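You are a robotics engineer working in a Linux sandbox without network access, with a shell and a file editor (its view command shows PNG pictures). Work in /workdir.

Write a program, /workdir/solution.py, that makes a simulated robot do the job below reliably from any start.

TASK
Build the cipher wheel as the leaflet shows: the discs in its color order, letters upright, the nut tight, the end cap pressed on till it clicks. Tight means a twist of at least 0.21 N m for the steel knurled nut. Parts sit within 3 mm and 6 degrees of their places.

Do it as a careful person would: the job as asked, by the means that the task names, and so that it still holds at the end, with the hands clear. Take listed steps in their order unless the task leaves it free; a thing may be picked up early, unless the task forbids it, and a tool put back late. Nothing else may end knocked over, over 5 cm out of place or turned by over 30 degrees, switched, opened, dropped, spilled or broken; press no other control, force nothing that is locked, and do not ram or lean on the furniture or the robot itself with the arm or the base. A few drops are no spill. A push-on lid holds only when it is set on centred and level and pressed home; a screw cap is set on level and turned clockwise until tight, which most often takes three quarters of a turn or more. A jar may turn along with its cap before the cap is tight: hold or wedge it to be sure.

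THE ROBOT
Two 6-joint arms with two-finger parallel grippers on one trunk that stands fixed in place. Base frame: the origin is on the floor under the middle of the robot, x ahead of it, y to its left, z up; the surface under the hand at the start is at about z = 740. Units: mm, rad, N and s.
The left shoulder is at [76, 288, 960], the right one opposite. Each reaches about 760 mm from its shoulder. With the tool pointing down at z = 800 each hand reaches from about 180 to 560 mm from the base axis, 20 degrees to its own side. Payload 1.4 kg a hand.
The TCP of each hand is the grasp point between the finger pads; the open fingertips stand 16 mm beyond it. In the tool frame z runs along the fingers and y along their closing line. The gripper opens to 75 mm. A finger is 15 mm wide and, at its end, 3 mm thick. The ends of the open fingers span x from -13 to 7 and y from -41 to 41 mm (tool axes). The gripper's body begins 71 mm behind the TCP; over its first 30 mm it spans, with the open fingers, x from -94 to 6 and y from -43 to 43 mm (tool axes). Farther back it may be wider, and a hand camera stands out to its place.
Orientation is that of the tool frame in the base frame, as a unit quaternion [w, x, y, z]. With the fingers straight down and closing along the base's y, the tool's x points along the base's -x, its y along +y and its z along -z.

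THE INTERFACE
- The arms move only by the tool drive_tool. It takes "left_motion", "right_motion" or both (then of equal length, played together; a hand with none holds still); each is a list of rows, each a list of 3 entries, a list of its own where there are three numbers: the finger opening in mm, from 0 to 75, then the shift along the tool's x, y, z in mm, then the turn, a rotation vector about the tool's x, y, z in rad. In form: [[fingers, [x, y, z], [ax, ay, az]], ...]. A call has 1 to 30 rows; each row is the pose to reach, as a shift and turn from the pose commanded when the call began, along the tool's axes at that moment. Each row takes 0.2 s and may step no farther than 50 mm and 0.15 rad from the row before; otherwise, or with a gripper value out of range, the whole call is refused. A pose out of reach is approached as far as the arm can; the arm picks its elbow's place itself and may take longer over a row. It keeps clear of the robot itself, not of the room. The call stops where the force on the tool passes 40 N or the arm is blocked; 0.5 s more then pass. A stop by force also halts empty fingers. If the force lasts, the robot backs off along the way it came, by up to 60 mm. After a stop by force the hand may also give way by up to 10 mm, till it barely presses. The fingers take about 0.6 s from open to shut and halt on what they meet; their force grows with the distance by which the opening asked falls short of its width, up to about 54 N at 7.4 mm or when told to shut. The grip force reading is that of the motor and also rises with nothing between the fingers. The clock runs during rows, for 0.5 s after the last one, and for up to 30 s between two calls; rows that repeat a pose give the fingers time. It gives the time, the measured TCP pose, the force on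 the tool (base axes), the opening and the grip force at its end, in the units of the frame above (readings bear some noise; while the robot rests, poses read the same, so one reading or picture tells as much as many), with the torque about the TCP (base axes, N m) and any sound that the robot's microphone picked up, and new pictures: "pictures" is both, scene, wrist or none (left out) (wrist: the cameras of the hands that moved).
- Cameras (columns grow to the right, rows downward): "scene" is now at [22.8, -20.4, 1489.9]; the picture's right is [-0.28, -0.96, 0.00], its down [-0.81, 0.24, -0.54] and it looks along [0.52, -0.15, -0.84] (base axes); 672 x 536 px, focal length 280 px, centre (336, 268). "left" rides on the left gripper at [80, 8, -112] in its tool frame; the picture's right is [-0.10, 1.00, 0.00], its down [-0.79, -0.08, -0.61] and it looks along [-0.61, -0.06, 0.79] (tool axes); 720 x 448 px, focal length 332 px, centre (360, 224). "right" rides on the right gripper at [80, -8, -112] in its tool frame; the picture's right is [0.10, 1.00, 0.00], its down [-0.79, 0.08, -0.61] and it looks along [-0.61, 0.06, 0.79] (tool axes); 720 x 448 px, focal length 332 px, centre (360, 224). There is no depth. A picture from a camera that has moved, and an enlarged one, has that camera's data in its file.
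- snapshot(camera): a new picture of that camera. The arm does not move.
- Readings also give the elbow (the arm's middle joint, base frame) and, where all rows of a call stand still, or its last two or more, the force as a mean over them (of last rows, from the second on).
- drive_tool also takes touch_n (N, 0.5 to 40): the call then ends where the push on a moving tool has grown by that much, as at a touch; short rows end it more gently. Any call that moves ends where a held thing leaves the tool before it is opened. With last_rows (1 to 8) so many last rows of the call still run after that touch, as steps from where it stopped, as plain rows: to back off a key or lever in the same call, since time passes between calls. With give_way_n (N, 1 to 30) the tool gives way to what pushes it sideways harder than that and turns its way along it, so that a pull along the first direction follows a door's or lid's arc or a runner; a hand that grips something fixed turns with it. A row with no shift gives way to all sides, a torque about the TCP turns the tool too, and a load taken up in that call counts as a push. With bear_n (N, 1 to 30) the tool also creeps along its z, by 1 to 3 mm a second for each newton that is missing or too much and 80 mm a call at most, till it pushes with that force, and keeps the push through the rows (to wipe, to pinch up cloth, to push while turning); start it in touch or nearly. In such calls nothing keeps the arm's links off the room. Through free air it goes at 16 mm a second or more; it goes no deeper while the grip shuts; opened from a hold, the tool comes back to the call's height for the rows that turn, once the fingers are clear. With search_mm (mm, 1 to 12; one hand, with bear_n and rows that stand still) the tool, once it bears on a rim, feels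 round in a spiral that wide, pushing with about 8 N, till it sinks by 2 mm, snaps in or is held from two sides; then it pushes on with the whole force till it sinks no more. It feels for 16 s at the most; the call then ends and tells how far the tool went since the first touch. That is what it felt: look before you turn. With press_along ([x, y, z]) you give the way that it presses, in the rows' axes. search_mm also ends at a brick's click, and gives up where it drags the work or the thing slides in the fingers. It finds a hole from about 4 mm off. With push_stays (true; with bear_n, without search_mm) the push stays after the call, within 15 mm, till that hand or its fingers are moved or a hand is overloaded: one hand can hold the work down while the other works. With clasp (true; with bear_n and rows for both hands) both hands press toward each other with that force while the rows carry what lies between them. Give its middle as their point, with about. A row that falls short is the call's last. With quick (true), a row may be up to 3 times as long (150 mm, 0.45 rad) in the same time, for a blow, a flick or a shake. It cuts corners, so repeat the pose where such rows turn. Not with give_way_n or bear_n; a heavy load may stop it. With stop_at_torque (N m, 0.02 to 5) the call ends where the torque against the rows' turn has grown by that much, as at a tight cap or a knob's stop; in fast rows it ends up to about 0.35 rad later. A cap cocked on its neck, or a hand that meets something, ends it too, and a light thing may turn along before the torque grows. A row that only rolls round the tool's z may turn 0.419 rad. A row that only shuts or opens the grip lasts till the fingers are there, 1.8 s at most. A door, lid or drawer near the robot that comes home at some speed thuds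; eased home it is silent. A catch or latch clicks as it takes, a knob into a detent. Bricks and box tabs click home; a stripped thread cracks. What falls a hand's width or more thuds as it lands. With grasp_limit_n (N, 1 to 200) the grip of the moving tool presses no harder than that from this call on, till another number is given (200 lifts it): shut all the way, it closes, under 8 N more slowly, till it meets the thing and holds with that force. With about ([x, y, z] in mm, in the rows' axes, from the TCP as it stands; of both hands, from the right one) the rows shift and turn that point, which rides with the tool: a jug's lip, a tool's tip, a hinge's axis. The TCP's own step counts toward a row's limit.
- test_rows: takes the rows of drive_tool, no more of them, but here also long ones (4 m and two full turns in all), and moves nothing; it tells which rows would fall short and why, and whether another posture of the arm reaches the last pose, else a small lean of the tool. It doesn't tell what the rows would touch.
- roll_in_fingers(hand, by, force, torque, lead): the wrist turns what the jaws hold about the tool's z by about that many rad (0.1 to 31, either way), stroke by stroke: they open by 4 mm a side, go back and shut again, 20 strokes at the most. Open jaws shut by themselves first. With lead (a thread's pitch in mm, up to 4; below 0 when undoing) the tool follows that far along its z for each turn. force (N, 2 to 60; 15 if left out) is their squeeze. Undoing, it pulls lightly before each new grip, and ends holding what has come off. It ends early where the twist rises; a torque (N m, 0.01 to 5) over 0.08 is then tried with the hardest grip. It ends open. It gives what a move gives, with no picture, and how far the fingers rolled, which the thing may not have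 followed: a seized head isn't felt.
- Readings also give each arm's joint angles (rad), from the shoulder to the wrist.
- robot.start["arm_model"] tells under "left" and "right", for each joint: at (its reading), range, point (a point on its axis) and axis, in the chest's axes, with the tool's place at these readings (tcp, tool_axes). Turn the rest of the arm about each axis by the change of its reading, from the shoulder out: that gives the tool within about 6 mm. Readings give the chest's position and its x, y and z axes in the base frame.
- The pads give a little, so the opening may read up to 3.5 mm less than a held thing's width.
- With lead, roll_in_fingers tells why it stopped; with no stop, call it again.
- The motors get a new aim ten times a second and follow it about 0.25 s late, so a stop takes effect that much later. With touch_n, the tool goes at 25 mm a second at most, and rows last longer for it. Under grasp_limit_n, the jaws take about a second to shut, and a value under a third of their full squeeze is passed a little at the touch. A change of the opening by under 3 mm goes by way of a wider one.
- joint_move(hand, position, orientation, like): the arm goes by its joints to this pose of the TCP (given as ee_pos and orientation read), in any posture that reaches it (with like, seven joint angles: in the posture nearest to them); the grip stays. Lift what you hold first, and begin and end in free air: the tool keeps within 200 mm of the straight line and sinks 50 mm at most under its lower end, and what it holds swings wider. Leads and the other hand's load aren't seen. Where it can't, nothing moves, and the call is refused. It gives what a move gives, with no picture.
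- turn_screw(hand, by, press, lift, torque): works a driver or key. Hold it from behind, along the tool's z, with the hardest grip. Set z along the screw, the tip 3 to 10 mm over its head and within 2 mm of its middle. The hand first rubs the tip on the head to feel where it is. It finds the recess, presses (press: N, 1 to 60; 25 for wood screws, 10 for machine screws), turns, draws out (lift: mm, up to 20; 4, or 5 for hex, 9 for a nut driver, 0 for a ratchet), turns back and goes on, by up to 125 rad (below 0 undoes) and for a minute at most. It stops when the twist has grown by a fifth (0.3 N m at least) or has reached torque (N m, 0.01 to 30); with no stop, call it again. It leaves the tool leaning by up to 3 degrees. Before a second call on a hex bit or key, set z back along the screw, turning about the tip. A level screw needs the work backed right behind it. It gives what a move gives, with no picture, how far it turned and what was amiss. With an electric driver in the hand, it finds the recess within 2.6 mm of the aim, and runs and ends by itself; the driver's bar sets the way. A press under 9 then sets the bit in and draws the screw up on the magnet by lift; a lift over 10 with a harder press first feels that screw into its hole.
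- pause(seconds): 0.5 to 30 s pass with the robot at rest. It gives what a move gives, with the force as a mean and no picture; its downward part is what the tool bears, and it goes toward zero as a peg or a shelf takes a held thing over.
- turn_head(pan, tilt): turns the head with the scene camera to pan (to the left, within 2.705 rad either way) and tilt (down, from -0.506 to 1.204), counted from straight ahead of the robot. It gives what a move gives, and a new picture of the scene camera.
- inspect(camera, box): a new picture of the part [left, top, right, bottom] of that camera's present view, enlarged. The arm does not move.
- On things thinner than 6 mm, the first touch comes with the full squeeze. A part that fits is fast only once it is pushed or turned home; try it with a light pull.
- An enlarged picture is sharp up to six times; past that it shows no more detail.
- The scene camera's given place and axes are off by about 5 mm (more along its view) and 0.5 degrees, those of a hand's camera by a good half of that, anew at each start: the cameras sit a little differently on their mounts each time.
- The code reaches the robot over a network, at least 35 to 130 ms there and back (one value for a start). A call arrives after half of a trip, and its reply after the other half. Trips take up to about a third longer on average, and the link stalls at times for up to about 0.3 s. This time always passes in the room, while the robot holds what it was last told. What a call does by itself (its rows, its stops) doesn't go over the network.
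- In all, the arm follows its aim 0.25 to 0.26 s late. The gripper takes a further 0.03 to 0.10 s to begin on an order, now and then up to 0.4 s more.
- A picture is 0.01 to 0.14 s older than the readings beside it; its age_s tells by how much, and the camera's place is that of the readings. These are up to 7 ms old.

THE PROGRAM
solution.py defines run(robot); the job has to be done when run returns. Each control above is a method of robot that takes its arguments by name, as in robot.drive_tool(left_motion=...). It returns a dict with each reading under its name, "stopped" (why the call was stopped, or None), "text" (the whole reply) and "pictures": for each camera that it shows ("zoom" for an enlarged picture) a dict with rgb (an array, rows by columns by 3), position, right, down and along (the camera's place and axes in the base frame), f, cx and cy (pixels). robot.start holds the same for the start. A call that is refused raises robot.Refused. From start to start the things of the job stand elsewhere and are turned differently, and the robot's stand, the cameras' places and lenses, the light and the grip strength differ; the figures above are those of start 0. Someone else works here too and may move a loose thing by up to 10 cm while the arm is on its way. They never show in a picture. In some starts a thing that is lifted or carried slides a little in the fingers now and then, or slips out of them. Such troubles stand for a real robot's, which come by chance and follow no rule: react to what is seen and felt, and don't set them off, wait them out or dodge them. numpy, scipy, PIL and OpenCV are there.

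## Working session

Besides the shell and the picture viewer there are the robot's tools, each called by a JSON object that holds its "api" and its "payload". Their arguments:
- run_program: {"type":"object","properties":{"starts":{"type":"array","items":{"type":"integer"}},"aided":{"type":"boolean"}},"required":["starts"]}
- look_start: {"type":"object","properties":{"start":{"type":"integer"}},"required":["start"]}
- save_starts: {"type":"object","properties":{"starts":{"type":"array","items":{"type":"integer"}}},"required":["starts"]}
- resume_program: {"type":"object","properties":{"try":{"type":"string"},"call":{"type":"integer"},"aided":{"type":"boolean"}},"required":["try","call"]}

Start 0 reads:
t: 0.0
left_ee_pos: [323.9, 80.4, 963.0]
left_orientation: [0.0, 0.001, 1.0, -0.002]
left_force: [-0.2, 0.5, -1.2]
left_moment: [-0.02, 0.0, 0.02]
left_finger_gap: 75.1
left_finger_force: 0.1
left_joint angles: [0.618, 0.412, 0.0, 1.395, 1.333, 1.567, 0.616]
left_elbow: [161.7, 228.4, 1202.5]
right_ee_pos: [300.5, -256.7, 988.7]
right_orientation: [0.001, 0.0, 1.0, 0.002]
right_force: [0.6, -0.5, -0.3]
right_moment: [-0.01, -0.01, 0.02]
right_finger_gap: 75.2
right_finger_force: 0.1
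right_joint angles: [0.15, 0.058, 0.0, 1.731, 1.351, 1.567, 0.148]
right_elbow: [94.1, -294.8, 1224.2]
chest position: [0.1, 0.1, 960.0]
chest axes: [[1.0, 0.0, 0.0], [0.0, 1.0, 0.0], [0.0, 0.0, 1.0]]
head pan, tilt: [-0.288, 0.998]
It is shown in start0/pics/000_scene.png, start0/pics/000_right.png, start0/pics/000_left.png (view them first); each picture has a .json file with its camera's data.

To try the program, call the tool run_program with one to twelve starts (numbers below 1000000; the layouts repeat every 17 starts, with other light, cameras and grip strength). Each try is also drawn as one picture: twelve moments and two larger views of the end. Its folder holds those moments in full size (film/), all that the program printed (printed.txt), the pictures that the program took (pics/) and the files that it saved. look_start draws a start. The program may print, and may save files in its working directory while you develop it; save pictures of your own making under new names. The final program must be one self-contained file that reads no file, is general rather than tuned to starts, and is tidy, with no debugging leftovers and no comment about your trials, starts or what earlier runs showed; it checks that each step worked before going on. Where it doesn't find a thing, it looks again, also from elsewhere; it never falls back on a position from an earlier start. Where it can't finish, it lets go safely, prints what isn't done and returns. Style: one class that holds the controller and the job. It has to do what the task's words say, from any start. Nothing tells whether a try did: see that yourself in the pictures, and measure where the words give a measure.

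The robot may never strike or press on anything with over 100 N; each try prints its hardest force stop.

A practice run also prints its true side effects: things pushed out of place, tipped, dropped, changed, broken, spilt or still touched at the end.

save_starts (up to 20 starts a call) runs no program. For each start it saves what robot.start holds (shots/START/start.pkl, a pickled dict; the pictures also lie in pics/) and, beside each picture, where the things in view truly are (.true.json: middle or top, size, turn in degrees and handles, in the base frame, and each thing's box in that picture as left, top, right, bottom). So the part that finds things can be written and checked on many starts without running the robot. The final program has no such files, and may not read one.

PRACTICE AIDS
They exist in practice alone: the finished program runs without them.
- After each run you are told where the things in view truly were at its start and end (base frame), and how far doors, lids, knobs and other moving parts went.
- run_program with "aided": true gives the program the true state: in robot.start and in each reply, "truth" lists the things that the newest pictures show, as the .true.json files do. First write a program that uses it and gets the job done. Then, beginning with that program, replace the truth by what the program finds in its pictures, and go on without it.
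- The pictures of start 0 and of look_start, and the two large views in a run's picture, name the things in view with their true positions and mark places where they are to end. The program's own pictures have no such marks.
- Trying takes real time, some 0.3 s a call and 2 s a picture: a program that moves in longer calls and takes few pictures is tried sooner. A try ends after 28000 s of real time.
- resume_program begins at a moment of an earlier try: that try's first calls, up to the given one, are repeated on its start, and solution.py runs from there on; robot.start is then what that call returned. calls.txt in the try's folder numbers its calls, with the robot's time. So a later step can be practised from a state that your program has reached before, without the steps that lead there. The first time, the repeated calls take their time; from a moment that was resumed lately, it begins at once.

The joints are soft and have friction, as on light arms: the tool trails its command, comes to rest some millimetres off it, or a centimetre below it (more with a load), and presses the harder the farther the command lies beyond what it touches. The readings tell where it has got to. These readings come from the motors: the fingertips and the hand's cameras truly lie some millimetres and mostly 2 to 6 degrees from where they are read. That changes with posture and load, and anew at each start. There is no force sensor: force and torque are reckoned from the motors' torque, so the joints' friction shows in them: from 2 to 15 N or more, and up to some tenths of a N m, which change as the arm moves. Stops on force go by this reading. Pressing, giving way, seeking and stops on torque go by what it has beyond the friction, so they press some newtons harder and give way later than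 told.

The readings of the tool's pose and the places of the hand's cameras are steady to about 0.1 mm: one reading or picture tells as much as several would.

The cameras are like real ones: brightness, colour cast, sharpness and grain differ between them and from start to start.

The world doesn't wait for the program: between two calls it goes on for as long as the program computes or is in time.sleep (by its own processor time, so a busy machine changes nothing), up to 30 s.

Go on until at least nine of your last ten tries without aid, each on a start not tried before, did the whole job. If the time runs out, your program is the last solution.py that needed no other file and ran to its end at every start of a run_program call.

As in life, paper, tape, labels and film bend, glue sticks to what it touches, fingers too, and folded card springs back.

```bash
cd /workdir; ls -laR . | head -50; cat start0/pics/*.json; nproc; free -g; python3 -V
```

```text
.:
total 16
drwxr-xr-x  4 agent agent 4096 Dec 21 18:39 .
drwxr-xr-x 22 root  root  4096 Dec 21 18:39 ..
drwxr-xr-x  2 agent agent 4096 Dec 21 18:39 pics
drwxr-xr-x  3 agent agent 4096 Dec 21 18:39 start0

./pics:
total 8
drwxr-xr-x 2 agent agent 4096 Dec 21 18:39 .
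drwxr-xr-x 4 agent agent 4096 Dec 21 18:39 ..

./start0:
total 12
drwxr-xr-x 3 agent agent 4096 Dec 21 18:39 .
drwxr-xr-x 4 agent agent 4096 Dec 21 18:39 ..
drwxr-xr-x 2 agent agent 4096 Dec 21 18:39 pics

./start0/pics:
total 1332
drwxr-xr-x 2 agent agent   4096 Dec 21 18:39 .
drwxr-xr-x 3 agent agent   4096 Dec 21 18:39 ..
-rw-r--r-- 1 agent agent    195 Jan  1  1970 000_left.json
-rw-r--r-- 1 agent agent 440231 Jan  1  1970 000_left.png
-rw-r--r-- 1 agent agent    197 Jan  1  1970 000_right.json
-rw-r--r-- 1 agent agent 435493 Jan  1  1970 000_right.png
-rw-r--r-- 1 agent agent    195 Jan  1  1970 000_scene.json
-rw-r--r-- 1 agent agent 459977 Jan  1  1970 000_scene.png
{"position": [243.5, 88.3, 1074.9], "right": [0.1003, 0.995, -0.0031], "down": [0.7872, -0.0774, 0.6118], "along": [0.6085, -0.0638, -0.791], "f": 332.1, "cx": 360.0, "cy": 224.0, "age_s": 0.089}{"position": [220.6, -264.2, 1099.7], "right": [-0.0982, 0.9952, 0.0045], "down": [0.7867, 0.0748, 0.6128], "along": [0.6095, 0.0637, -0.7902], "f": 332.1, "cx": 360.0, "cy": 224.0, "age_s": 0.092}{"position": [22.8, -20.4, 1489.9], "right": [-0.2842, -0.9588, 0.0], "down": [-0.806, 0.2389, -0.5416], "along": [0.5193, -0.1539, -0.8406], "f": 279.9, "cx": 336.0, "cy": 268.0, "age_s": 0.091}2
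               total        used        free      shared  buff/cache   available
Mem:               3           0           3           0           0           3
Swap:              0           0           0
Python 3.13.15
```

View /workdir/start0/pics/000_scene.png

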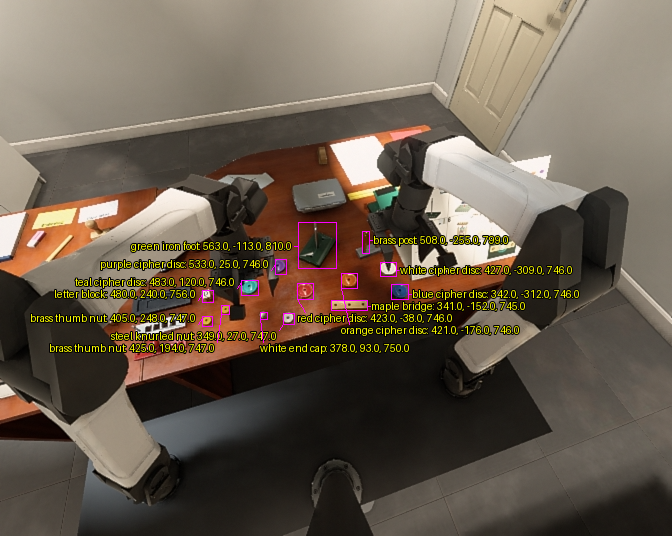

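View /workdir/start0/pics/000_right.png

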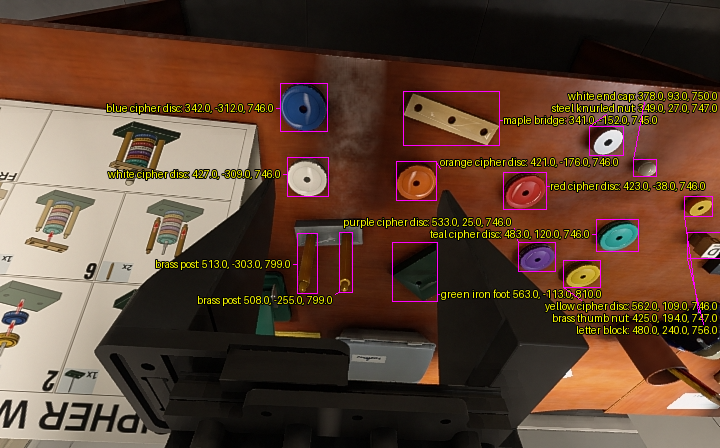

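View /workdir/start0/pics/000_left.png

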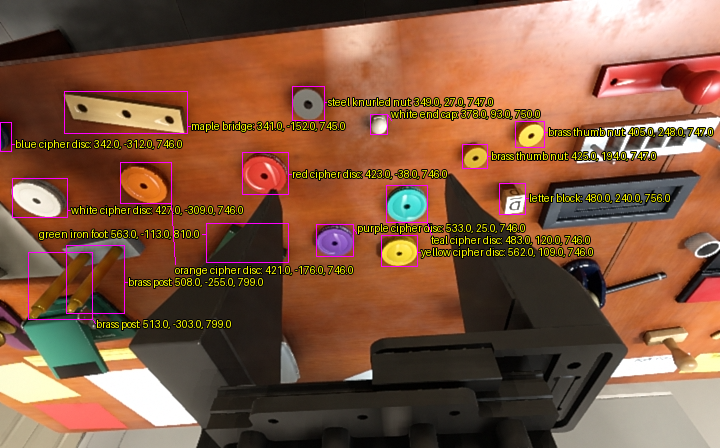

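{"api": "save_starts", "payload": {"starts": [0,1,2,3,4,5,6,7,8,9,10,11,12,13,14,15,16]}}

```text
shots/0: start.pkl, pics/000_scene.true.json, pics/000_right.true.json, pics/000_left.true.json
shots/1: start.pkl, pics/000_scene.true.json, pics/000_right.true.json, pics/000_left.true.json
shots/2: start.pkl, pics/000_scene.true.json, pics/000_right.true.json, pics/000_left.true.json
shots/3: start.pkl, pics/000_scene.true.json, pics/000_right.true.json, pics/000_left.true.json
shots/4: start.pkl, pics/000_scene.true.json, pics/000_right.true.json, pics/000_left.true.json
shots/5: start.pkl, pics/000_scene.true.json, pics/000_right.true.json, pics/000_left.true.json
shots/6: start.pkl, pics/000_scene.true.json, pics/000_right.true.json, pics/000_left.true.json
shots/7: start.pkl, pics/000_scene.true.json, pics/000_right.true.json, pics/000_left.true.json
shots/8: start.pkl, pics/000_scene.true.json, pics/000_right.true.json, pics/000_left.true.json
shots/9: start.pkl, pics/000_scene.true.json, pics/000_right.true.json, pics/000_left.true.json
shots/10: start.pkl, pics/000_scene.true.json, pics/000_right.true.json, pics/000_left.true.json
shots/11: start.pkl, pics/000_scene.true.json, pics/000_right.true.json, pics/000_left.true.json
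shots/12: start.pkl, pics/000_scene.true.json, pics/000_right.true.json, pics/000_left.true.json
shots/13: start.pkl, pics/000_scene.true.json, pics/000_right.true.json, pics/000_left.true.json
shots/14: start.pkl, pics/000_scene.true.json, pics/000_right.true.json, pics/000_left.true.json
shots/15: start.pkl, pics/000_scene.true.json, pics/000_right.true.json, pics/000_left.true.json
shots/16: start.pkl, pics/000_scene.true.json, pics/000_right.true.json, pics/000_left.true.json
```

{"api": "look_start", "payload": {"start": 1}}

```text
t: 0.0
left_ee_pos: [274.2, 284.6, 1020.5]
left_orientation: [0.001, 0.0, 1.0, -0.002]
left_force: [1.0, 0.5, 0.4]
left_moment: [-0.02, -0.01, -0.04]
left_finger_gap: 75.2
left_finger_force: 0.1
left_joint angles: [0.059, -0.042, 0.0, 1.705, 1.477, 1.567, 0.058]
left_elbow: [67.8, 298.0, 1224.1]
right_ee_pos: [273.3, -7.9, 987.3]
right_orientation: [0.002, -0.002, 1.0, -0.001]
right_force: [-0.1, 0.5, 0.3]
right_moment: [0.01, -0.01, 0.03]
right_finger_gap: 74.8
right_finger_force: 0.1
right_joint angles: [0.85, 0.468, 0.0, 1.216, 1.457, 1.574, 0.846]
right_elbow: [151.3, -196.3, 1195.9]
chest position: [0.0, 0.1, 960.0]
chest axes: [[1.0, 0.0004, 0.0], [-0.0004, 1.0, 0.0], [0.0, 0.0, 1.0]]
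head pan, tilt: [0.243, 1.058]
pictures: runs/002_start1/pics/000_scene.png, runs/002_start1/pics/000_right.png, runs/002_start1/pics/000_left.png
```

```bash
cd /workdir; cat shots/0/pics/000_scene.true.json; echo; python3 -c "
import pickle
s=pickle.load(open('shots/0/start.pkl','rb'))
for k,v in s.items():
    if k!='pictures': print(k,v)
for k,v in s['pictures'].items(): print(k,{a:(b if a!='rgb' else b.shape) for a,b in v.items()})
"; pip list 2>/dev/null
```

```text
{"time_s": 0.0, "things": [{"name": "green iron foot", "centre": [563.0, -113.0, 810.0], "size": [120.0, 80.0, 141.0], "yaw": -43.0, "tilt": 0, "foot_top_z": [740.0, 881.0], "box": [298, 222, 336, 268]}, {"name": "blue cipher disc", "centre": [342.0, -312.0, 746.0], "size": [48.0, 48.0, 12.0], "yaw": 98.0, "tilt": 0, "foot_top_z": [740.0, 752.0], "box": [391, 284, 408, 299]}, {"name": "yellow cipher disc", "centre": [562.0, 109.0, 746.0], "size": [48.0, 48.0, 12.0], "yaw": 169.0, "tilt": 0, "foot_top_z": [740.0, 752.0]}, {"name": "red cipher disc", "centre": [423.0, -38.0, 746.0], "size": [48.0, 48.0, 12.0], "yaw": -57.0, "tilt": 0, "foot_top_z": [740.0, 752.0], "box": [297, 283, 313, 299]}, {"name": "white cipher disc", "centre": [427.0, -309.0, 746.0], "size": [48.0, 48.0, 12.0], "yaw": -28.0, "tilt": 0, "foot_top_z": [740.0, 752.0], "box": [380, 262, 396, 276]}, {"name": "purple cipher disc", "centre": [533.0, 25.0, 746.0], "size": [48.0, 48.0, 12.0], "yaw": -126.0, "tilt": 0, "foot_top_z": [740.0, 752.0], "box": [275, 259, 286, 274]}, {"name": "orange cipher disc", "centre": [421.0, -176.0, 746.0], "size": [48.0, 48.0, 12.0], "yaw": -170.0, "tilt": 0, "foot_top_z": [740.0, 752.0], "box": [341, 273, 357, 288]}, {"name": "teal cipher disc", "centre": [483.0, 120.0, 746.0], "size": [48.0, 48.0, 12.0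], "yaw": -17.0, "tilt": 0, "foot_top_z": [740.0, 752.0], "box": [241, 280, 258, 295]}, {"name": "brass post", "centre": [508.0, -255.0, 799.0], "size": [14.0, 14.0, 106.0], "yaw": 97.0, "tilt": 0, "foot_top_z": [745.0, 852.0], "box": [362, 231, 369, 253]}, {"name": "brass post", "centre": [513.0, -303.0, 799.0], "size": [14.0, 14.0, 106.0], "yaw": 97.0, "tilt": 0, "foot_top_z": [745.0, 852.0]}, {"name": "maple bridge", "centre": [341.0, -152.0, 745.0], "size": [104.0, 24.0, 10.0], "yaw": -104.0, "tilt": 0, "foot_top_z": [740.0, 750.0], "box": [331, 300, 367, 310]}, {"name": "steel knurled nut", "centre": [349.0, 27.0, 747.0], "size": [30.0, 30.0, 14.0], "yaw": 113.0, "tilt": 0, "foot_top_z": [740.0, 754.0], "box": [283, 313, 294, 324]}, {"name": "white end cap", "centre": [378.0, 93.0, 750.0], "size": [16.0, 16.0, 20.0], "yaw": 123.0, "tilt": 0, "foot_top_z": [740.0, 760.0], "box": [260, 312, 267, 319]}, {"name": "brass thumb nut", "centre": [425.0, 194.0, 747.0], "size": [25.0, 25.0, 14.0], "yaw": 90.0, "tilt": 0, "foot_top_z": [740.0, 754.0], "box": [221, 305, 229, 314]}, {"name": "brass thumb nut", "centre": [405.0, 248.0, 747.0], "size": [25.0, 25.0, 14.0], "yaw": 90.0, "tilt": 0, "foot_top_z": [740.0, 754.0], "box": [202, 316, 212, 326]}, {"name": "letter block", "centre": [480.0, 240.0, 756.0], "size": [20.0, 24.0, 31.0], "yaw": -87.0, "tilt": 0, "foot_top_z": [740.0, 771.0], "box": [202, 290, 213, 302]}]}
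stopped None
text t: 0.0
left_ee_pos: [323.9, 80.4, 963.0]
left_orientation: [0.0, 0.001, 1.0, -0.002]
left_force: [-0.2, 0.5, -1.2]
left_moment: [-0.02, 0.0, 0.02]
left_finger_gap: 75.1
left_finger_force: 0.1
left_joint angles: [0.618, 0.412, 0.0, 1.395, 1.333, 1.567, 0.616]
left_elbow: [161.7, 228.4, 1202.5]
right_ee_pos: [300.5, -256.7, 988.7]
right_orientation: [0.001, 0.0, 1.0, 0.002]
right_force: [0.6, -0.5, -0.3]
right_moment: [-0.01, -0.01, 0.02]
right_finger_gap: 75.2
right_finger_force: 0.1
right_joint angles: [0.15, 0.058, 0.0, 1.731, 1.351, 1.567, 0.148]
right_elbow: [94.1, -294.8, 1224.2]
chest position: [0.1, 0.1, 960.0]
chest axes: [[1.0, 0.0, 0.0], [0.0, 1.0, 0.0], [0.0, 0.0, 1.0]]
head pan, tilt: [-0.288, 0.998]
t 0.0
left_ee_pos [323.9, 80.4, 963.0]
left_orientation [0.0, 0.001, 1.0, -0.002]
left_force [-0.2, 0.5, -1.2]
left_moment [-0.02, 0.0, 0.02]
left_finger_gap 75.1
left_finger_force 0.1
left_joint angles [0.618, 0.412, 0.0, 1.395, 1.333, 1.567, 0.616]
left_elbow [161.7, 228.4, 1202.5]
right_ee_pos [300.5, -256.7, 988.7]
right_orientation [0.001, 0.0, 1.0, 0.002]
right_force [0.6, -0.5, -0.3]
right_moment [-0.01, -0.01, 0.02]
right_finger_gap 75.2
right_finger_force 0.1
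right_joint angles [0.15, 0.058, 0.0, 1.731, 1.351, 1.567, 0.148]
right_elbow [94.1, -294.8, 1224.2]
chest position [0.1, 0.1, 960.0]
chest axes [[1.0, 0.0, 0.0], [0.0, 1.0, 0.0], [0.0, 0.0, 1.0]]
head pan, tilt [-0.288, 0.998]
arm_model {'left': {'at': [0.61837, 0.41155, 0.0, 1.39365, 1.33413, 1.56731, 0.61575], 'range': [[-2.58309, 3.01942], [-1.53589, 2.05949], [0.0, 0.0], [0.03491, 3.05433], [-1.53589, 1.53589], [0.03491, 3.10669], [-2.05949, 2.05949]], 'point': [[60.0, 300.0, -40.9], [76.3, 288.4, 0.0], [76.3, 288.4, 0.0], [162.3, 227.2, 242.0], [367.9, 81.0, 243.4], [400.2, 58.0, 169.5], [368.0, 80.7, 134.1]], 'axis': [[0.0, 0.0, -1.0], [0.5797, 0.8149, 0.0], [0.0, 0.0, 0.0], [0.5797, 0.8149, 0.0], [0.5797, 0.8149, 0.0], [0.8149, -0.5797, 0.0023], [0.0002, 0.0043, 1.0]], 'slides': [False, False, False, False, False, False, False], 'tcp': [324.0, 80.3, 3.1], 'tool_axes': [[-1.0, 0.0025, 0.0002], [0.0025, 1.0, -0.0043], [-0.0002, -0.0043, -1.0]]}, 'right': {'at': [0.14975, 0.05742, 0.0, 1.73137, 1.35141, 1.56765, 0.14888], 'range': [[-2.58309, 3.01942], [-1.53589, 2.05949], [0.0, 0.0], [0.03491, 3.05433], [-1.53589, 1.53589], [0.03491, 3.10669], [-2.05949, 2.05949]], 'point': [[60.0, -300.0, -40.9], [79.8, -297.0, 0.0], [79.8, -297.0, 0.0], [94.8, -294.7, 263.6], [344.1, -257.1, 269.2], [383.3, -251.2, 195.2], [344.3, -257.0, 159.9]], 'axis': [[0.0, 0.0, 1.0], [-0.1492, 0.9888, 0.0], [0.0, 0.0, 0.0], [-0.1492, 0.9888, 0.0], [-0.1492, 0.9888, 0.0], [-0.9888, -0.1492, -0.0014], [0.001, 0.0033, -1.0]], 'slides': [False, False, False, False, False, False, False], 'tcp': [300.4, -256.6, 28.8], 'tool_axes': [[-1.0, -0.0008, -0.001], [-0.0008, 1.0, 0.0033], [0.001, 0.0033, -1.0]]}}
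scene {'position': array([  22.8,  -20.4, 1489.9]), 'right': array([-0.2842, -0.9588,  0.    ]), 'down': array([-0.806 ,  0.2389, -0.5416]), 'along': array([ 0.5193, -0.1539, -0.8406]), 'f': 279.9, 'cx': 336.0, 'cy': 268.0, 'age_s': 0.091, 'rgb': (536, 672, 3)}
right {'position': array([ 220.6, -264.2, 1099.7]), 'right': array([-0.0982,  0.9952,  0.0045]), 'down': array([0.7867, 0.0748, 0.6128]), 'along': array([ 0.6095,  0.0637, -0.7902]), 'f': 332.1, 'cx': 360.0, 'cy': 224.0, 'age_s': 0.092, 'rgb': (448, 720, 3)}
left {'position': array([ 243.5,   88.3, 1074.9]), 'right': array([ 0.1003,  0.995 , -0.0031]), 'down': array([ 0.7872, -0.0774,  0.6118]), 'along': array([ 0.6085, -0.0638, -0.791 ]), 'f': 332.1, 'cx': 360.0, 'cy': 224.0, 'age_s': 0.089, 'rgb': (448, 720, 3)}
```

View /workdir/runs/002_start1/pics/000_scene.png

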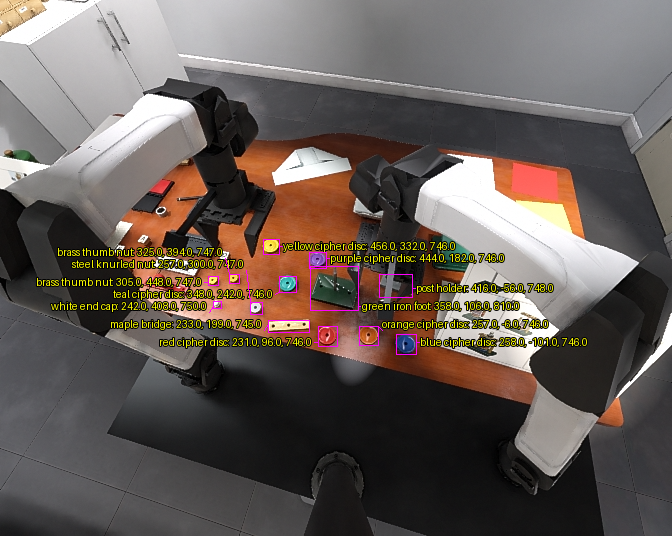

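```bash
cd /workdir; mkdir -p tools view; cat > tools/layouts.py <<'E'
import json,pickle,numpy as np
from PIL import Image
for s in range(17):
    d={}
    for c in ('scene','left','right'):
        for t in json.load(open(f'shots/{s}/pics/000_{c}.true.json'))['things']:
            d[(t['name'],tuple(t['centre']))]=t
    st=pickle.load(open(f'shots/{s}/start.pkl','rb'))
    print('==',s,st['left_ee_pos'],st['right_ee_pos'],st['head pan, tilt'],st['chest position'])
    for k,t in sorted(d.items()):
        print('   ',t['name'],t['centre'],t['size'],t['yaw'],t['tilt'],t['foot_top_z'], {a:b for a,b in t.items() if a not in('name','centre','size','yaw','tilt','foot_top_z','box')} or '')
ims=[pickle.load(open(f'shots/{s}/start.pkl','rb'))['pictures']['scene']['rgb'] for s in range(17)]
for j in range(3):
    sub=ims[j*6:j*6+6]
    while len(sub)<6: sub.append(np.zeros_like(ims[0]))
    Image.fromarray(np.vstack([np.hstack(sub[:3]),np.hstack(sub[3:])])).save(f'view/scenes{j}.png')
E
python3 tools/layouts.py > view/layouts.txt; head -75 view/layouts.txt; grep -E "==|foot|holder" view/layouts.txt; cut -d'[' -f1 view/layouts.txt | grep -v == | sort | uniq -c
```

```text
== 0 [323.9, 80.4, 963.0] [300.5, -256.7, 988.7] [-0.288, 0.998] [0.1, 0.1, 960.0]
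    blue cipher disc [342.0, -312.0, 746.0] [48.0, 48.0, 12.0] 98.0 0 [740.0, 752.0] 
    brass post [508.0, -255.0, 799.0] [14.0, 14.0, 106.0] 97.0 0 [745.0, 852.0] 
    brass post [513.0, -303.0, 799.0] [14.0, 14.0, 106.0] 97.0 0 [745.0, 852.0] 
    brass thumb nut [405.0, 248.0, 747.0] [25.0, 25.0, 14.0] 90.0 0 [740.0, 754.0] 
    brass thumb nut [425.0, 194.0, 747.0] [25.0, 25.0, 14.0] 90.0 0 [740.0, 754.0] 
    green iron foot [563.0, -113.0, 810.0] [120.0, 80.0, 141.0] -43.0 0 [740.0, 881.0] 
    letter block [480.0, 240.0, 756.0] [20.0, 24.0, 31.0] -87.0 0 [740.0, 771.0] 
    maple bridge [341.0, -152.0, 745.0] [104.0, 24.0, 10.0] -104.0 0 [740.0, 750.0] 
    orange cipher disc [421.0, -176.0, 746.0] [48.0, 48.0, 12.0] -170.0 0 [740.0, 752.0] 
    purple cipher disc [533.0, 25.0, 746.0] [48.0, 48.0, 12.0] -126.0 0 [740.0, 752.0] 
    red cipher disc [423.0, -38.0, 746.0] [48.0, 48.0, 12.0] -57.0 0 [740.0, 752.0] 
    steel knurled nut [349.0, 27.0, 747.0] [30.0, 30.0, 14.0] 113.0 0 [740.0, 754.0] 
    teal cipher disc [483.0, 120.0, 746.0] [48.0, 48.0, 12.0] -17.0 0 [740.0, 752.0] 
    white cipher disc [427.0, -309.0, 746.0] [48.0, 48.0, 12.0] -28.0 0 [740.0, 752.0] 
    white end cap [378.0, 93.0, 750.0] [16.0, 16.0, 20.0] 123.0 0 [740.0, 760.0] 
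    yellow cipher disc [562.0, 109.0, 746.0] [48.0, 48.0, 12.0] 169.0 0 [740.0, 752.0] 
== 1 [274.2, 284.6, 1020.5] [273.3, -7.9, 987.3] [0.243, 1.058] [0.0, 0.1, 960.0]
    blue cipher disc [258.0, -101.0, 746.0] [48.0, 48.0, 12.0] 61.0 0 [740.0, 752.0] 
    brass post [413.0, -80.0, 799.0] [14.0, 14.0, 106.0] 83.0 0 [745.0, 852.0] 
    brass post [419.0, -33.0, 799.0] [14.0, 14.0, 106.0] 83.0 0 [745.0, 852.0] 
    brass thumb nut [305.0, 448.0, 747.0] [25.0, 25.0, 14.0] 90.0 0 [740.0, 754.0] 
    brass thumb nut [325.0, 394.0, 747.0] [25.0, 25.0, 14.0] 90.0 0 [740.0, 754.0] 
    green iron foot [358.0, 106.0, 810.0] [120.0, 80.0, 141.0] -91.0 0 [740.0, 881.0] 
    maple bridge [233.0, 199.0, 745.0] [104.0, 24.0, 10.0] -72.0 0 [740.0, 750.0] 
    orange cipher disc [257.0, -6.0, 746.0] [48.0, 48.0, 12.0] -60.0 0 [740.0, 752.0] 
    post holder [416.0, -56.0, 748.0] [90.0, 34.0, 16.0] -97.0 0 [740.0, 756.0] 
    purple cipher disc [444.0, 182.0, 746.0] [48.0, 48.0, 12.0] 80.0 0 [740.0, 752.0] 
    red cipher disc [231.0, 96.0, 746.0] [48.0, 48.0, 12.0] -101.0 0 [740.0, 752.0] 
    steel knurled nut [257.0, 300.0, 747.0] [30.0, 30.0, 14.0] -38.0 0 [740.0, 754.0] 
    teal cipher disc [348.0, 242.0, 746.0] [48.0, 48.0, 12.0] 52.0 0 [740.0, 752.0] 
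    white cipher disc [342.0, -38.0, 746.0] [48.0, 48.0, 12.0] -135.0 0 [740.0, 752.0] 
    white end cap [242.0, 408.0, 750.0] [16.0, 16.0, 20.0] 129.0 0 [740.0, 760.0] 
    yellow cipher disc [456.0, 332.0, 746.0] [48.0, 48.0, 12.0] -151.0 0 [740.0, 752.0] 
== 2 [289.8, 165.1, 1000.8] [317.3, -103.9, 963.1] [0.098, 0.986] [-0.0, 0.1, 960.0]
    blue cipher disc [430.0, -152.0, 746.0] [48.0, 48.0, 12.0] -30.0 0 [740.0, 752.0] 
    brass post [585.0, -180.0, 799.0] [14.0, 14.0, 106.0] 75.0 0 [745.0, 852.0] 
    brass post [598.0, -134.0, 799.0] [14.0, 14.0, 106.0] 75.0 0 [745.0, 852.0] 
    brass thumb nut [455.0, 348.0, 747.0] [25.0, 25.0, 14.0] 90.0 0 [740.0, 754.0] 
    brass thumb nut [475.0, 294.0, 747.0] [25.0, 25.0, 14.0] 90.0 0 [740.0, 754.0] 
    green iron foot [548.0, -35.0, 810.0] [120.0, 80.0, 141.0] -20.0 0 [740.0, 881.0] 
    maple bridge [404.0, -230.0, 745.0] [104.0, 24.0, 10.0] 178.0 0 [740.0, 750.0] 
    orange cipher disc [367.0, 84.0, 746.0] [48.0, 48.0, 12.0] -177.0 0 [740.0, 752.0] 
    post holder [591.0, -157.0, 748.0] [90.0, 34.0, 16.0] -105.0 0 [740.0, 756.0] 
    purple cipher disc [589.0, 77.0, 746.0] [48.0, 48.0, 12.0] 101.0 0 [740.0, 752.0] 
    red cipher disc [395.0, 252.0, 746.0] [48.0, 48.0, 12.0] 173.0 0 [740.0, 752.0] 
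    steel knurled nut [445.0, 71.0, 747.0] [30.0, 30.0, 14.0] 156.0 0 [740.0, 754.0] 
    teal cipher disc [411.0, 174.0, 746.0] [48.0, 48.0, 12.0] 54.0 0 [740.0, 752.0] 
    white cipher disc [377.0, -59.0, 746.0] [48.0, 48.0, 12.0] 4.0 0 [740.0, 752.0] 
    white end cap [503.0, 193.0, 750.0] [16.0, 16.0, 20.0] -49.0 0 [740.0, 760.0] 
    yellow cipher disc [562.0, 246.0, 746.0] [48.0, 48.0, 12.0] -174.0 0 [740.0, 752.0] 
== 3 [362.9, 244.8, 963.1] [277.9, -435.9, 985.3] [0.162, 1.009] [0.0, 0.0, 960.1]
    blue cipher disc [355.0, -158.0, 746.0] [48.0, 48.0, 12.0] 25.0 0 [740.0, 752.0] 
    brass post [438.0, 19.0, 799.0] [14.0, 14.0, 106.0] 93.0 0 [745.0, 852.0] 
    brass post [440.0, -29.0, 799.0] [14.0, 14.0, 106.0] 93.0 0 [745.0, 852.0] 
    brass thumb nut [405.0, 398.0, 747.0] [25.0, 25.0, 14.0] 90.0 0 [740.0, 754.0] 
    brass thumb nut [425.0, 344.0, 747.0] [25.0, 25.0, 14.0] 90.0 0 [740.0, 754.0] 
    cipher leaflet [447.0, -432.0, 873.0] [420.0, 193.0, 265.0] -95.0 0 [740.0, 1005.0] 
    green iron foot [553.0, 46.0, 810.0] [120.0, 80.0, 141.0] -24.0 0 [740.0, 881.0] 
    maple bridge [346.0, -14.0, 745.0] [104.0, 24.0, 10.0] -100.0 0 [740.0, 750.0] 
    orange cipher disc [440.0, -102.0, 746.0] [48.0, 48.0, 12.0] -28.0 0 [740.0, 752.0] 
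    purple cipher disc [366.0, 170.0, 746.0] [48.0, 48.0, 12.0] 69.0 0 [740.0, 752.0] 
    red cipher disc [424.0, 93.0, 746.0] [48.0, 48.0, 12.0] -98.0 0 [740.0, 752.0] 
    steel knurled nut [567.0, 298.0, 747.0] [30.0, 30.0, 14.0] 120.0 0 [740.0, 754.0] 
    teal cipher disc [500.0, 181.0, 746.0] [48.0, 48.0, 12.0] -15.0 0 [740.0, 752.0] 
    white cipher disc [537.0, -99.0, 746.0] [48.0, 48.0, 12.0] -161.0 0 [740.0, 752.0] 
    white end cap [397.0, 287.0, 750.0] [16.0, 16.0, 20.0] 85.0 0 [740.0, 760.0] 
    yellow cipher disc [325.0, 248.0, 746.0] [48.0, 48.0, 12.0] 93.0 0 [740.0, 752.0] 
== 4 [312.9, 240.8, 997.0] [272.1, -25.7, 963.1] [0.326, 1.147] [0.1, -0.1, 960.2]
    blue cipher disc [238.0, -113.0, 746.0] [48.0, 48.0, 12.0] 87.0 0 [740.0, 752.0] 
    brass post [449.0, -31.0, 799.0] [14.0, 14.0, 106.0] 108.0 0 [745.0, 852.0] 
    brass post [463.0, -77.0, 799.0] [14.0, 14.0, 106.0] 108.0 0 [745.0, 852.0] 
    brass thumb nut [325.0, 394.0, 747.0] [25.0, 25.0, 14.0] 90.0 0 [740.0, 754.0] 
    green iron foot [403.0, 101.0, 810.0] [120.0, 80.0, 141.0] 179.0 0 [740.0, 881.0] 
    letter block [380.0, 440.0, 756.0] [20.0, 24.0, 31.0] -87.0 0 [740.0, 771.0] 
== 0 [323.9, 80.4, 963.0] [300.5, -256.7, 988.7] [-0.288, 0.998] [0.1, 0.1, 960.0]
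    green iron foot [563.0, -113.0, 810.0] [120.0, 80.0, 141.0] -43.0 0 [740.0, 881.0] 
== 1 [274.2, 284.6, 1020.5] [273.3, -7.9, 987.3] [0.243, 1.058] [0.0, 0.1, 960.0]
    green iron foot [358.0, 106.0, 810.0] [120.0, 80.0, 141.0] -91.0 0 [740.0, 881.0] 
    post holder [416.0, -56.0, 748.0] [90.0, 34.0, 16.0] -97.0 0 [740.0, 756.0] 
== 2 [289.8, 165.1, 1000.8] [317.3, -103.9, 963.1] [0.098, 0.986] [-0.0, 0.1, 960.0]
    green iron foot [548.0, -35.0, 810.0] [120.0, 80.0, 141.0] -20.0 0 [740.0, 881.0] 
    post holder [591.0, -157.0, 748.0] [90.0, 34.0, 16.0] -105.0 0 [740.0, 756.0] 
== 3 [362.9, 244.8, 963.1] [277.9, -435.9, 985.3] [0.162, 1.009] [0.0, 0.0, 960.1]
    green iron foot [553.0, 46.0, 810.0] [120.0, 80.0, 141.0] -24.0 0 [740.0, 881.0] 
== 4 [312.9, 240.8, 997.0] [272.1, -25.7, 963.1] [0.326, 1.147] [0.1, -0.1, 960.2]
    green iron foot [403.0, 101.0, 810.0] [120.0, 80.0, 141.0] 179.0 0 [740.0, 881.0] 
    post holder [456.0, -54.0, 748.0] [90.0, 34.0, 16.0] -72.0 0 [740.0, 756.0] 
== 5 [288.9, 167.0, 985.5] [316.7, -105.3, 963.2] [0.258, 1.107] [0.1, 0.1, 960.0]
    green iron foot [388.0, 23.0, 810.0] [120.0, 80.0, 141.0] -125.0 0 [740.0, 881.0] 
    post holder [438.0, -137.0, 748.0] [90.0, 34.0, 16.0] -112.0 0 [740.0, 756.0] 
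== 6 [309.7, 124.4, 962.8] [252.5, -472.0, 962.3] [0.099, 1.04] [-0.0, -0.1, 959.9]
    green iron foot [520.0, -5.0, 810.0] [120.0, 80.0, 141.0] -62.0 0 [740.0, 881.0] 
== 7 [305.0, 137.7, 961.8] [299.0, -148.7, 1006.2] [-0.077, 1.03] [0.1, -0.0, 960.1]
    green iron foot [472.0, 4.0, 810.0] [120.0, 80.0, 141.0] -88.0 0 [740.0, 881.0] 
== 8 [286.5, 425.5, 961.4] [308.6, -246.3, 962.6] [-0.037, 0.853] [-0.2, -0.0, 960.1]
    green iron foot [567.0, -45.0, 810.0] [120.0, 80.0, 141.0] -52.0 0 [740.0, 881.0] 
== 9 [329.3, 219.0, 962.9] [313.6, -114.2, 963.1] [0.15, 1.086] [0.2, -0.0, 959.9]
    green iron foot [477.0, 2.0, 810.0] [120.0, 80.0, 141.0] 8.0 0 [740.0, 881.0] 
    post holder [423.0, -142.0, 748.0] [90.0, 34.0, 16.0] -100.0 0 [740.0, 756.0] 
== 10 [303.4, 138.8, 962.0] [305.6, -135.9, 1013.0] [-0.07, 1.047] [0.0, 0.2, 960.1]
    green iron foot [485.0, -5.0, 810.0] [120.0, 80.0, 141.0] -90.0 0 [740.0, 881.0] 
== 11 [324.8, 79.1, 962.8] [315.8, -235.6, 963.1] [-0.141, 1.14] [-0.1, -0.1, 960.0]
    green iron foot [391.0, -45.0, 810.0] [120.0, 80.0, 141.0] -93.0 0 [740.0, 881.0] 
    post holder [408.0, -223.0, 748.0] [90.0, 34.0, 16.0] -92.0 0 [740.0, 756.0] 
== 12 [359.3, 342.1, 963.4] [268.2, -51.3, 985.7] [0.222, 1.107] [-0.2, -0.3, 960.1]
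    green iron foot [414.0, 14.0, 810.0] [120.0, 80.0, 141.0] -16.0 0 [740.0, 881.0] 
== 13 [351.0, 180.1, 962.9] [311.3, -120.6, 998.1] [0.354, 0.911] [-0.1, -0.0, 960.0]
    green iron foot [567.0, 57.0, 810.0] [120.0, 80.0, 141.0] 1.0 0 [740.0, 881.0] 
== 14 [313.5, 114.7, 963.0] [361.4, -216.6, 962.5] [0.0, 0.998] [-0.1, -0.1, 960.0]
    green iron foot [615.0, -14.0, 810.0] [120.0, 80.0, 141.0] -20.0 0 [740.0, 881.0] 
    post holder [577.0, -246.0, 748.0] [90.0, 34.0, 16.0] -104.0 0 [740.0, 756.0] 
== 15 [310.5, 124.3, 962.9] [309.3, -130.0, 988.5] [-0.063, 1.107] [0.0, -0.0, 959.8]
    green iron foot [437.0, -24.0, 810.0] [120.0, 80.0, 141.0] -46.0 0 [740.0, 881.0] 
    post holder [446.0, -189.0, 748.0] [90.0, 34.0, 16.0] -70.0 0 [740.0, 756.0] 
== 16 [311.4, 119.6, 992.2] [303.0, -140.2, 962.1] [-0.086, 1.098] [-0.0, -0.0, 959.9]
    green iron foot [458.0, 3.0, 810.0] [120.0, 80.0, 141.0] -99.0 0 [740.0, 881.0] 
    post holder [480.0, -202.0, 748.0] [90.0, 34.0, 16.0] -84.0 0 [740.0, 756.0] 
     17     blue cipher disc 
     34     brass post 
     27     brass thumb nut 
      2     cipher leaflet 
      1     colored pencil 
     17     green iron foot 
      9     letter block 
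      1     letter frame 
     17     maple bridge 
     17     orange cipher disc 
      1     pencil 
      9     post holder 
     17     purple cipher disc 
     17     red cipher disc 
      1     red stamp handle 
     17     steel knurled nut 
     17     teal cipher disc 
     17     white cipher disc 
     17     white end cap 
     17     yellow cipher disc 
```

View /workdir/view/scenes0.png

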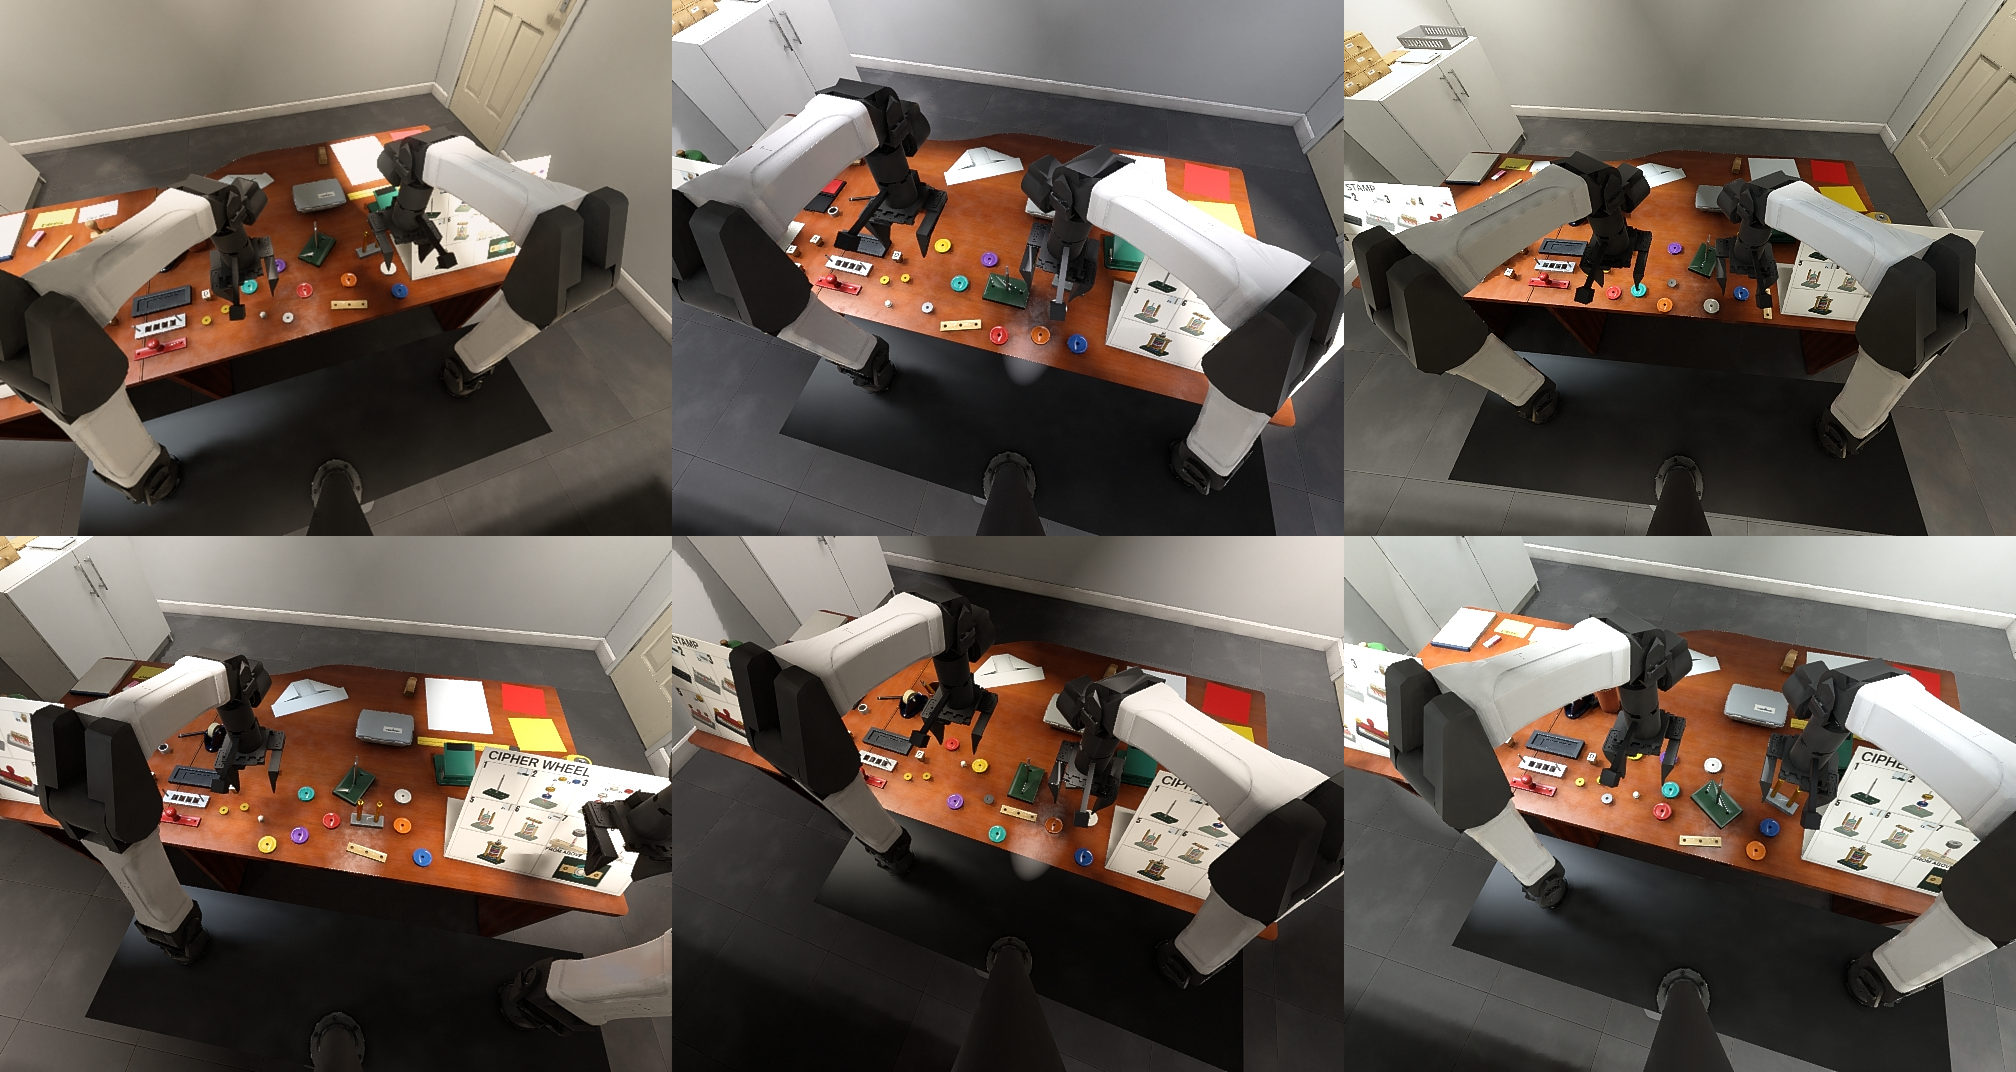

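```bash
cd /workdir; grep -E "==|leaflet" view/layouts.txt | grep -B1 leaflet; cat > solution.py <<'E'
import numpy as np
from PIL import Image
def run(robot):
    r=robot.turn_head(pan=-0.75,tilt=0.95)
    print(r['text'])
    for k,v in r.items():
        if k not in('pictures','text'): print(k,v)
    r=robot.joint_move(hand='right',position=[120,-560,1000],orientation=[0,0,1,0])
    print(r['text'])
    r=robot.snapshot(camera='scene')
    r=robot.inspect(camera='scene',box=[220,160,480,368])
    print(r['text'], {k:(v if k!='rgb' else v.shape) for k,v in r['pictures']['zoom'].items()})
    for x in (230,310,390):
        for y in (190,260):
            r=robot.inspect(camera='scene',box=[x,y,x+112,y+89])
E
```

```text
== 3 [362.9, 244.8, 963.1] [277.9, -435.9, 985.3] [0.162, 1.009] [0.0, 0.0, 960.1]
    cipher leaflet [447.0, -432.0, 873.0] [420.0, 193.0, 265.0] -95.0 0 [740.0, 1005.0] 
--
== 6 [309.7, 124.4, 962.8] [252.5, -472.0, 962.3] [0.099, 1.04] [-0.0, -0.1, 959.9]
    cipher leaflet [437.0, -477.0, 873.0] [420.0, 193.0, 265.0] -90.0 0 [740.0, 1005.0] 
```

{"api": "run_program", "payload": {"starts": [3], "aided": true}}

```text
start 3: the program ran to its end; ended at 4 s after 10 calls; force stops 0; side effects: none; picture: runs/003_start3/film.png
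truly, at the start (base frame, mm): green iron foot middle [553.0, 46.0, 810.0], turned -24.0 degrees; blue cipher disc middle [355.0, -158.0, 746.0], turned 25.0 degrees; yellow cipher disc middle [325.0, 248.0, 746.0], turned 93.0 degrees; red cipher disc middle [424.0, 93.0, 746.0], turned -98.0 degrees; white cipher disc middle [537.0, -99.0, 746.0], turned -161.0 degrees; purple cipher disc middle [366.0, 170.0, 746.0], turned 69.0 degrees; orange cipher disc middle [440.0, -102.0, 746.0], turned -28.0 degrees; teal cipher disc middle [500.0, 181.0, 746.0], turned -15.0 degrees; brass post middle [438.0, 19.0, 799.0], turned 93.0 degrees; brass post middle [440.0, -29.0, 799.0], turned 93.0 degrees; maple bridge middle [346.0, -14.0, 745.0], turned -100.0 degrees; steel knurled nut middle [567.0, 298.0, 747.0], turned 120.0 degrees; white end cap middle [397.0, 287.0, 750.0], turned 85.0 degrees; cipher leaflet middle [447.0, -432.0, 873.0], turned -95.0 degrees; brass thumb nut middle [425.0, 344.0, 747.0], turned 90.0 degrees; brass thumb nut middle [405.0, 398.0, 747.0], turned 90.0 degrees
truly, at the end (base frame, mm): green iron foot middle [553.0, 46.0, 810.0], turned -24.0 degrees; blue cipher disc middle [355.0, -158.0, 746.0], turned 25.0 degrees; yellow cipher disc middle [325.0, 248.0, 746.0], turned 93.0 degrees; red cipher disc middle [424.0, 93.0, 746.0], turned -98.0 degrees; white cipher disc middle [537.0, -99.0, 746.0], turned -161.0 degrees; purple cipher disc middle [366.0, 170.0, 746.0], turned 69.0 degrees; orange cipher disc middle [440.0, -102.0, 746.0], turned -28.0 degrees; teal cipher disc middle [500.0, 181.0, 746.0], turned -15.0 degrees; brass post middle [438.0, 19.0, 799.0], turned 93.0 degrees; brass post middle [440.0, -29.0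, 799.0], turned 93.0 degrees; maple bridge middle [346.0, -14.0, 745.0], turned -100.0 degrees; steel knurled nut middle [567.0, 298.0, 747.0], turned 120.0 degrees; white end cap middle [397.0, 287.0, 750.0], turned 85.0 degrees; brass thumb nut middle [425.0, 344.0, 747.0], turned 90.0 degrees; brass thumb nut middle [405.0, 398.0, 747.0], turned 90.0 degrees; letter block middle [480.0, 390.0, 756.0], turned -87.0 degrees
 [740.0, 752.0]}, {'name': 'orange cipher disc', 'centre': [440.0, -102.0, 746.0], 'size': [48.0, 48.0, 12.0], 'yaw': -28.0, 'tilt': 0, 'foot_top_z': [740.0, 752.0]}, {'name': 'teal cipher disc', 'centre': [500.0, 181.0, 746.0], 'size': [48.0, 48.0, 12.0], 'yaw': -15.0, 'tilt': 0, 'foot_top_z': [740.0, 752.0]}, {'name': 'brass post', 'centre': [438.0, 19.0, 799.0], 'size': [14.0, 14.0, 106.0], 'yaw': 93.0, 'tilt': 0, 'foot_top_z': [745.0, 852.0]}, {'name': 'brass post', 'centre': [440.0, -29.0, 799.0], 'size': [14.0, 14.0, 106.0], 'yaw': 93.0, 'tilt': 0, 'foot_top_z': [745.0, 852.0]}, {'name': 'maple bridge', 'centre': [346.0, -14.0, 745.0], 'size': [104.0, 24.0, 10.0], 'yaw': -100.0, 'tilt': 0, 'foot_top_z': [740.0, 750.0]}, {'name': 'steel knurled nut', 'centre': [567.0, 298.0, 747.0], 'size': [30.0, 30.0, 14.0], 'yaw': 120.0, 'tilt': 0, 'foot_top_z': [740.0, 754.0]}, {'name': 'white end cap', 'centre': [397.0, 287.0, 750.0], 'size': [16.0, 16.0, 20.0], 'yaw': 85.0, 'tilt': 0, 'foot_top_z': [740.0, 760.0]}, {'name': 'cipher leaflet', 'centre': [447.0, -432.0, 873.0], 'size': [420.0, 193.0, 265.0], 'yaw': -95.0, 'tilt': 0, 'foot_top_z': [740.0, 1005.0]}, {'name': 'brass thumb nut', 'centre': [425.0, 344.0, 747.0], 'size': [25.0, 25.0, 14.0], 'yaw': 90.0, 'tilt': 0, 'foot_top_z': [740.0, 754.0]}, {'name': 'brass thumb nut', 'centre': [405.0, 398.0,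 747.0], 'size': [25.0, 25.0, 14.0], 'yaw': 90.0, 'tilt': 0, 'foot_top_z': [740.0, 754.0]}]
t: 3.0
left_ee_pos: [362.9, 244.4, 963.2]
left_orientation: [0.001, 0.002, 1.0, -0.003]
left_force: [-0.4, -0.2, -0.8]
left_moment: [0.03, 0.03, -0.02]
left_finger_gap: 74.7
left_finger_force: 0.0
left_joint angles: [0.157, 0.302, 0.0, 1.543, 1.293, 1.564, 0.152]
left_elbow: [157.8, 283.5, 1211.4]
right_ee_pos: [120.0, -561.5, 1000.2]
right_orientation: [-0.004, 0.002, 1.0, -0.002]
right_force: [0.3, -1.1, 0.9]
right_moment: [-0.02, 0.0, -0.05]
right_finger_gap: 75.1
right_finger_force: 0.1
right_joint angles: [-1.189, 0.037, 0.0, 1.71, 1.395, 1.578, -1.185]
right_elbow: [71.3, -329.9, 1225.2]
chest position: [0.0, 0.0, 960.1]
chest axes: [[1.0, -0.0001, 0.0], [0.0001, 1.0, 0.0], [0.0, 0.0, 1.0]]
head pan, tilt: [-0.75, 0.949]
2.58 times; it has an f, cx and cy of its own {'position': array([   8.6,  -51. , 1493.4]), 'right': array([-0.6822, -0.7312,  0.    ]), 'down': array([-0.5945,  0.5547, -0.5821]), 'along': array([ 0.4256, -0.3971, -0.8131]), 'f': 779.1, 'cx': 299.9, 'cy': 278.3, 'age_s': 0.03, 'rgb': (536, 672, 3)}
```

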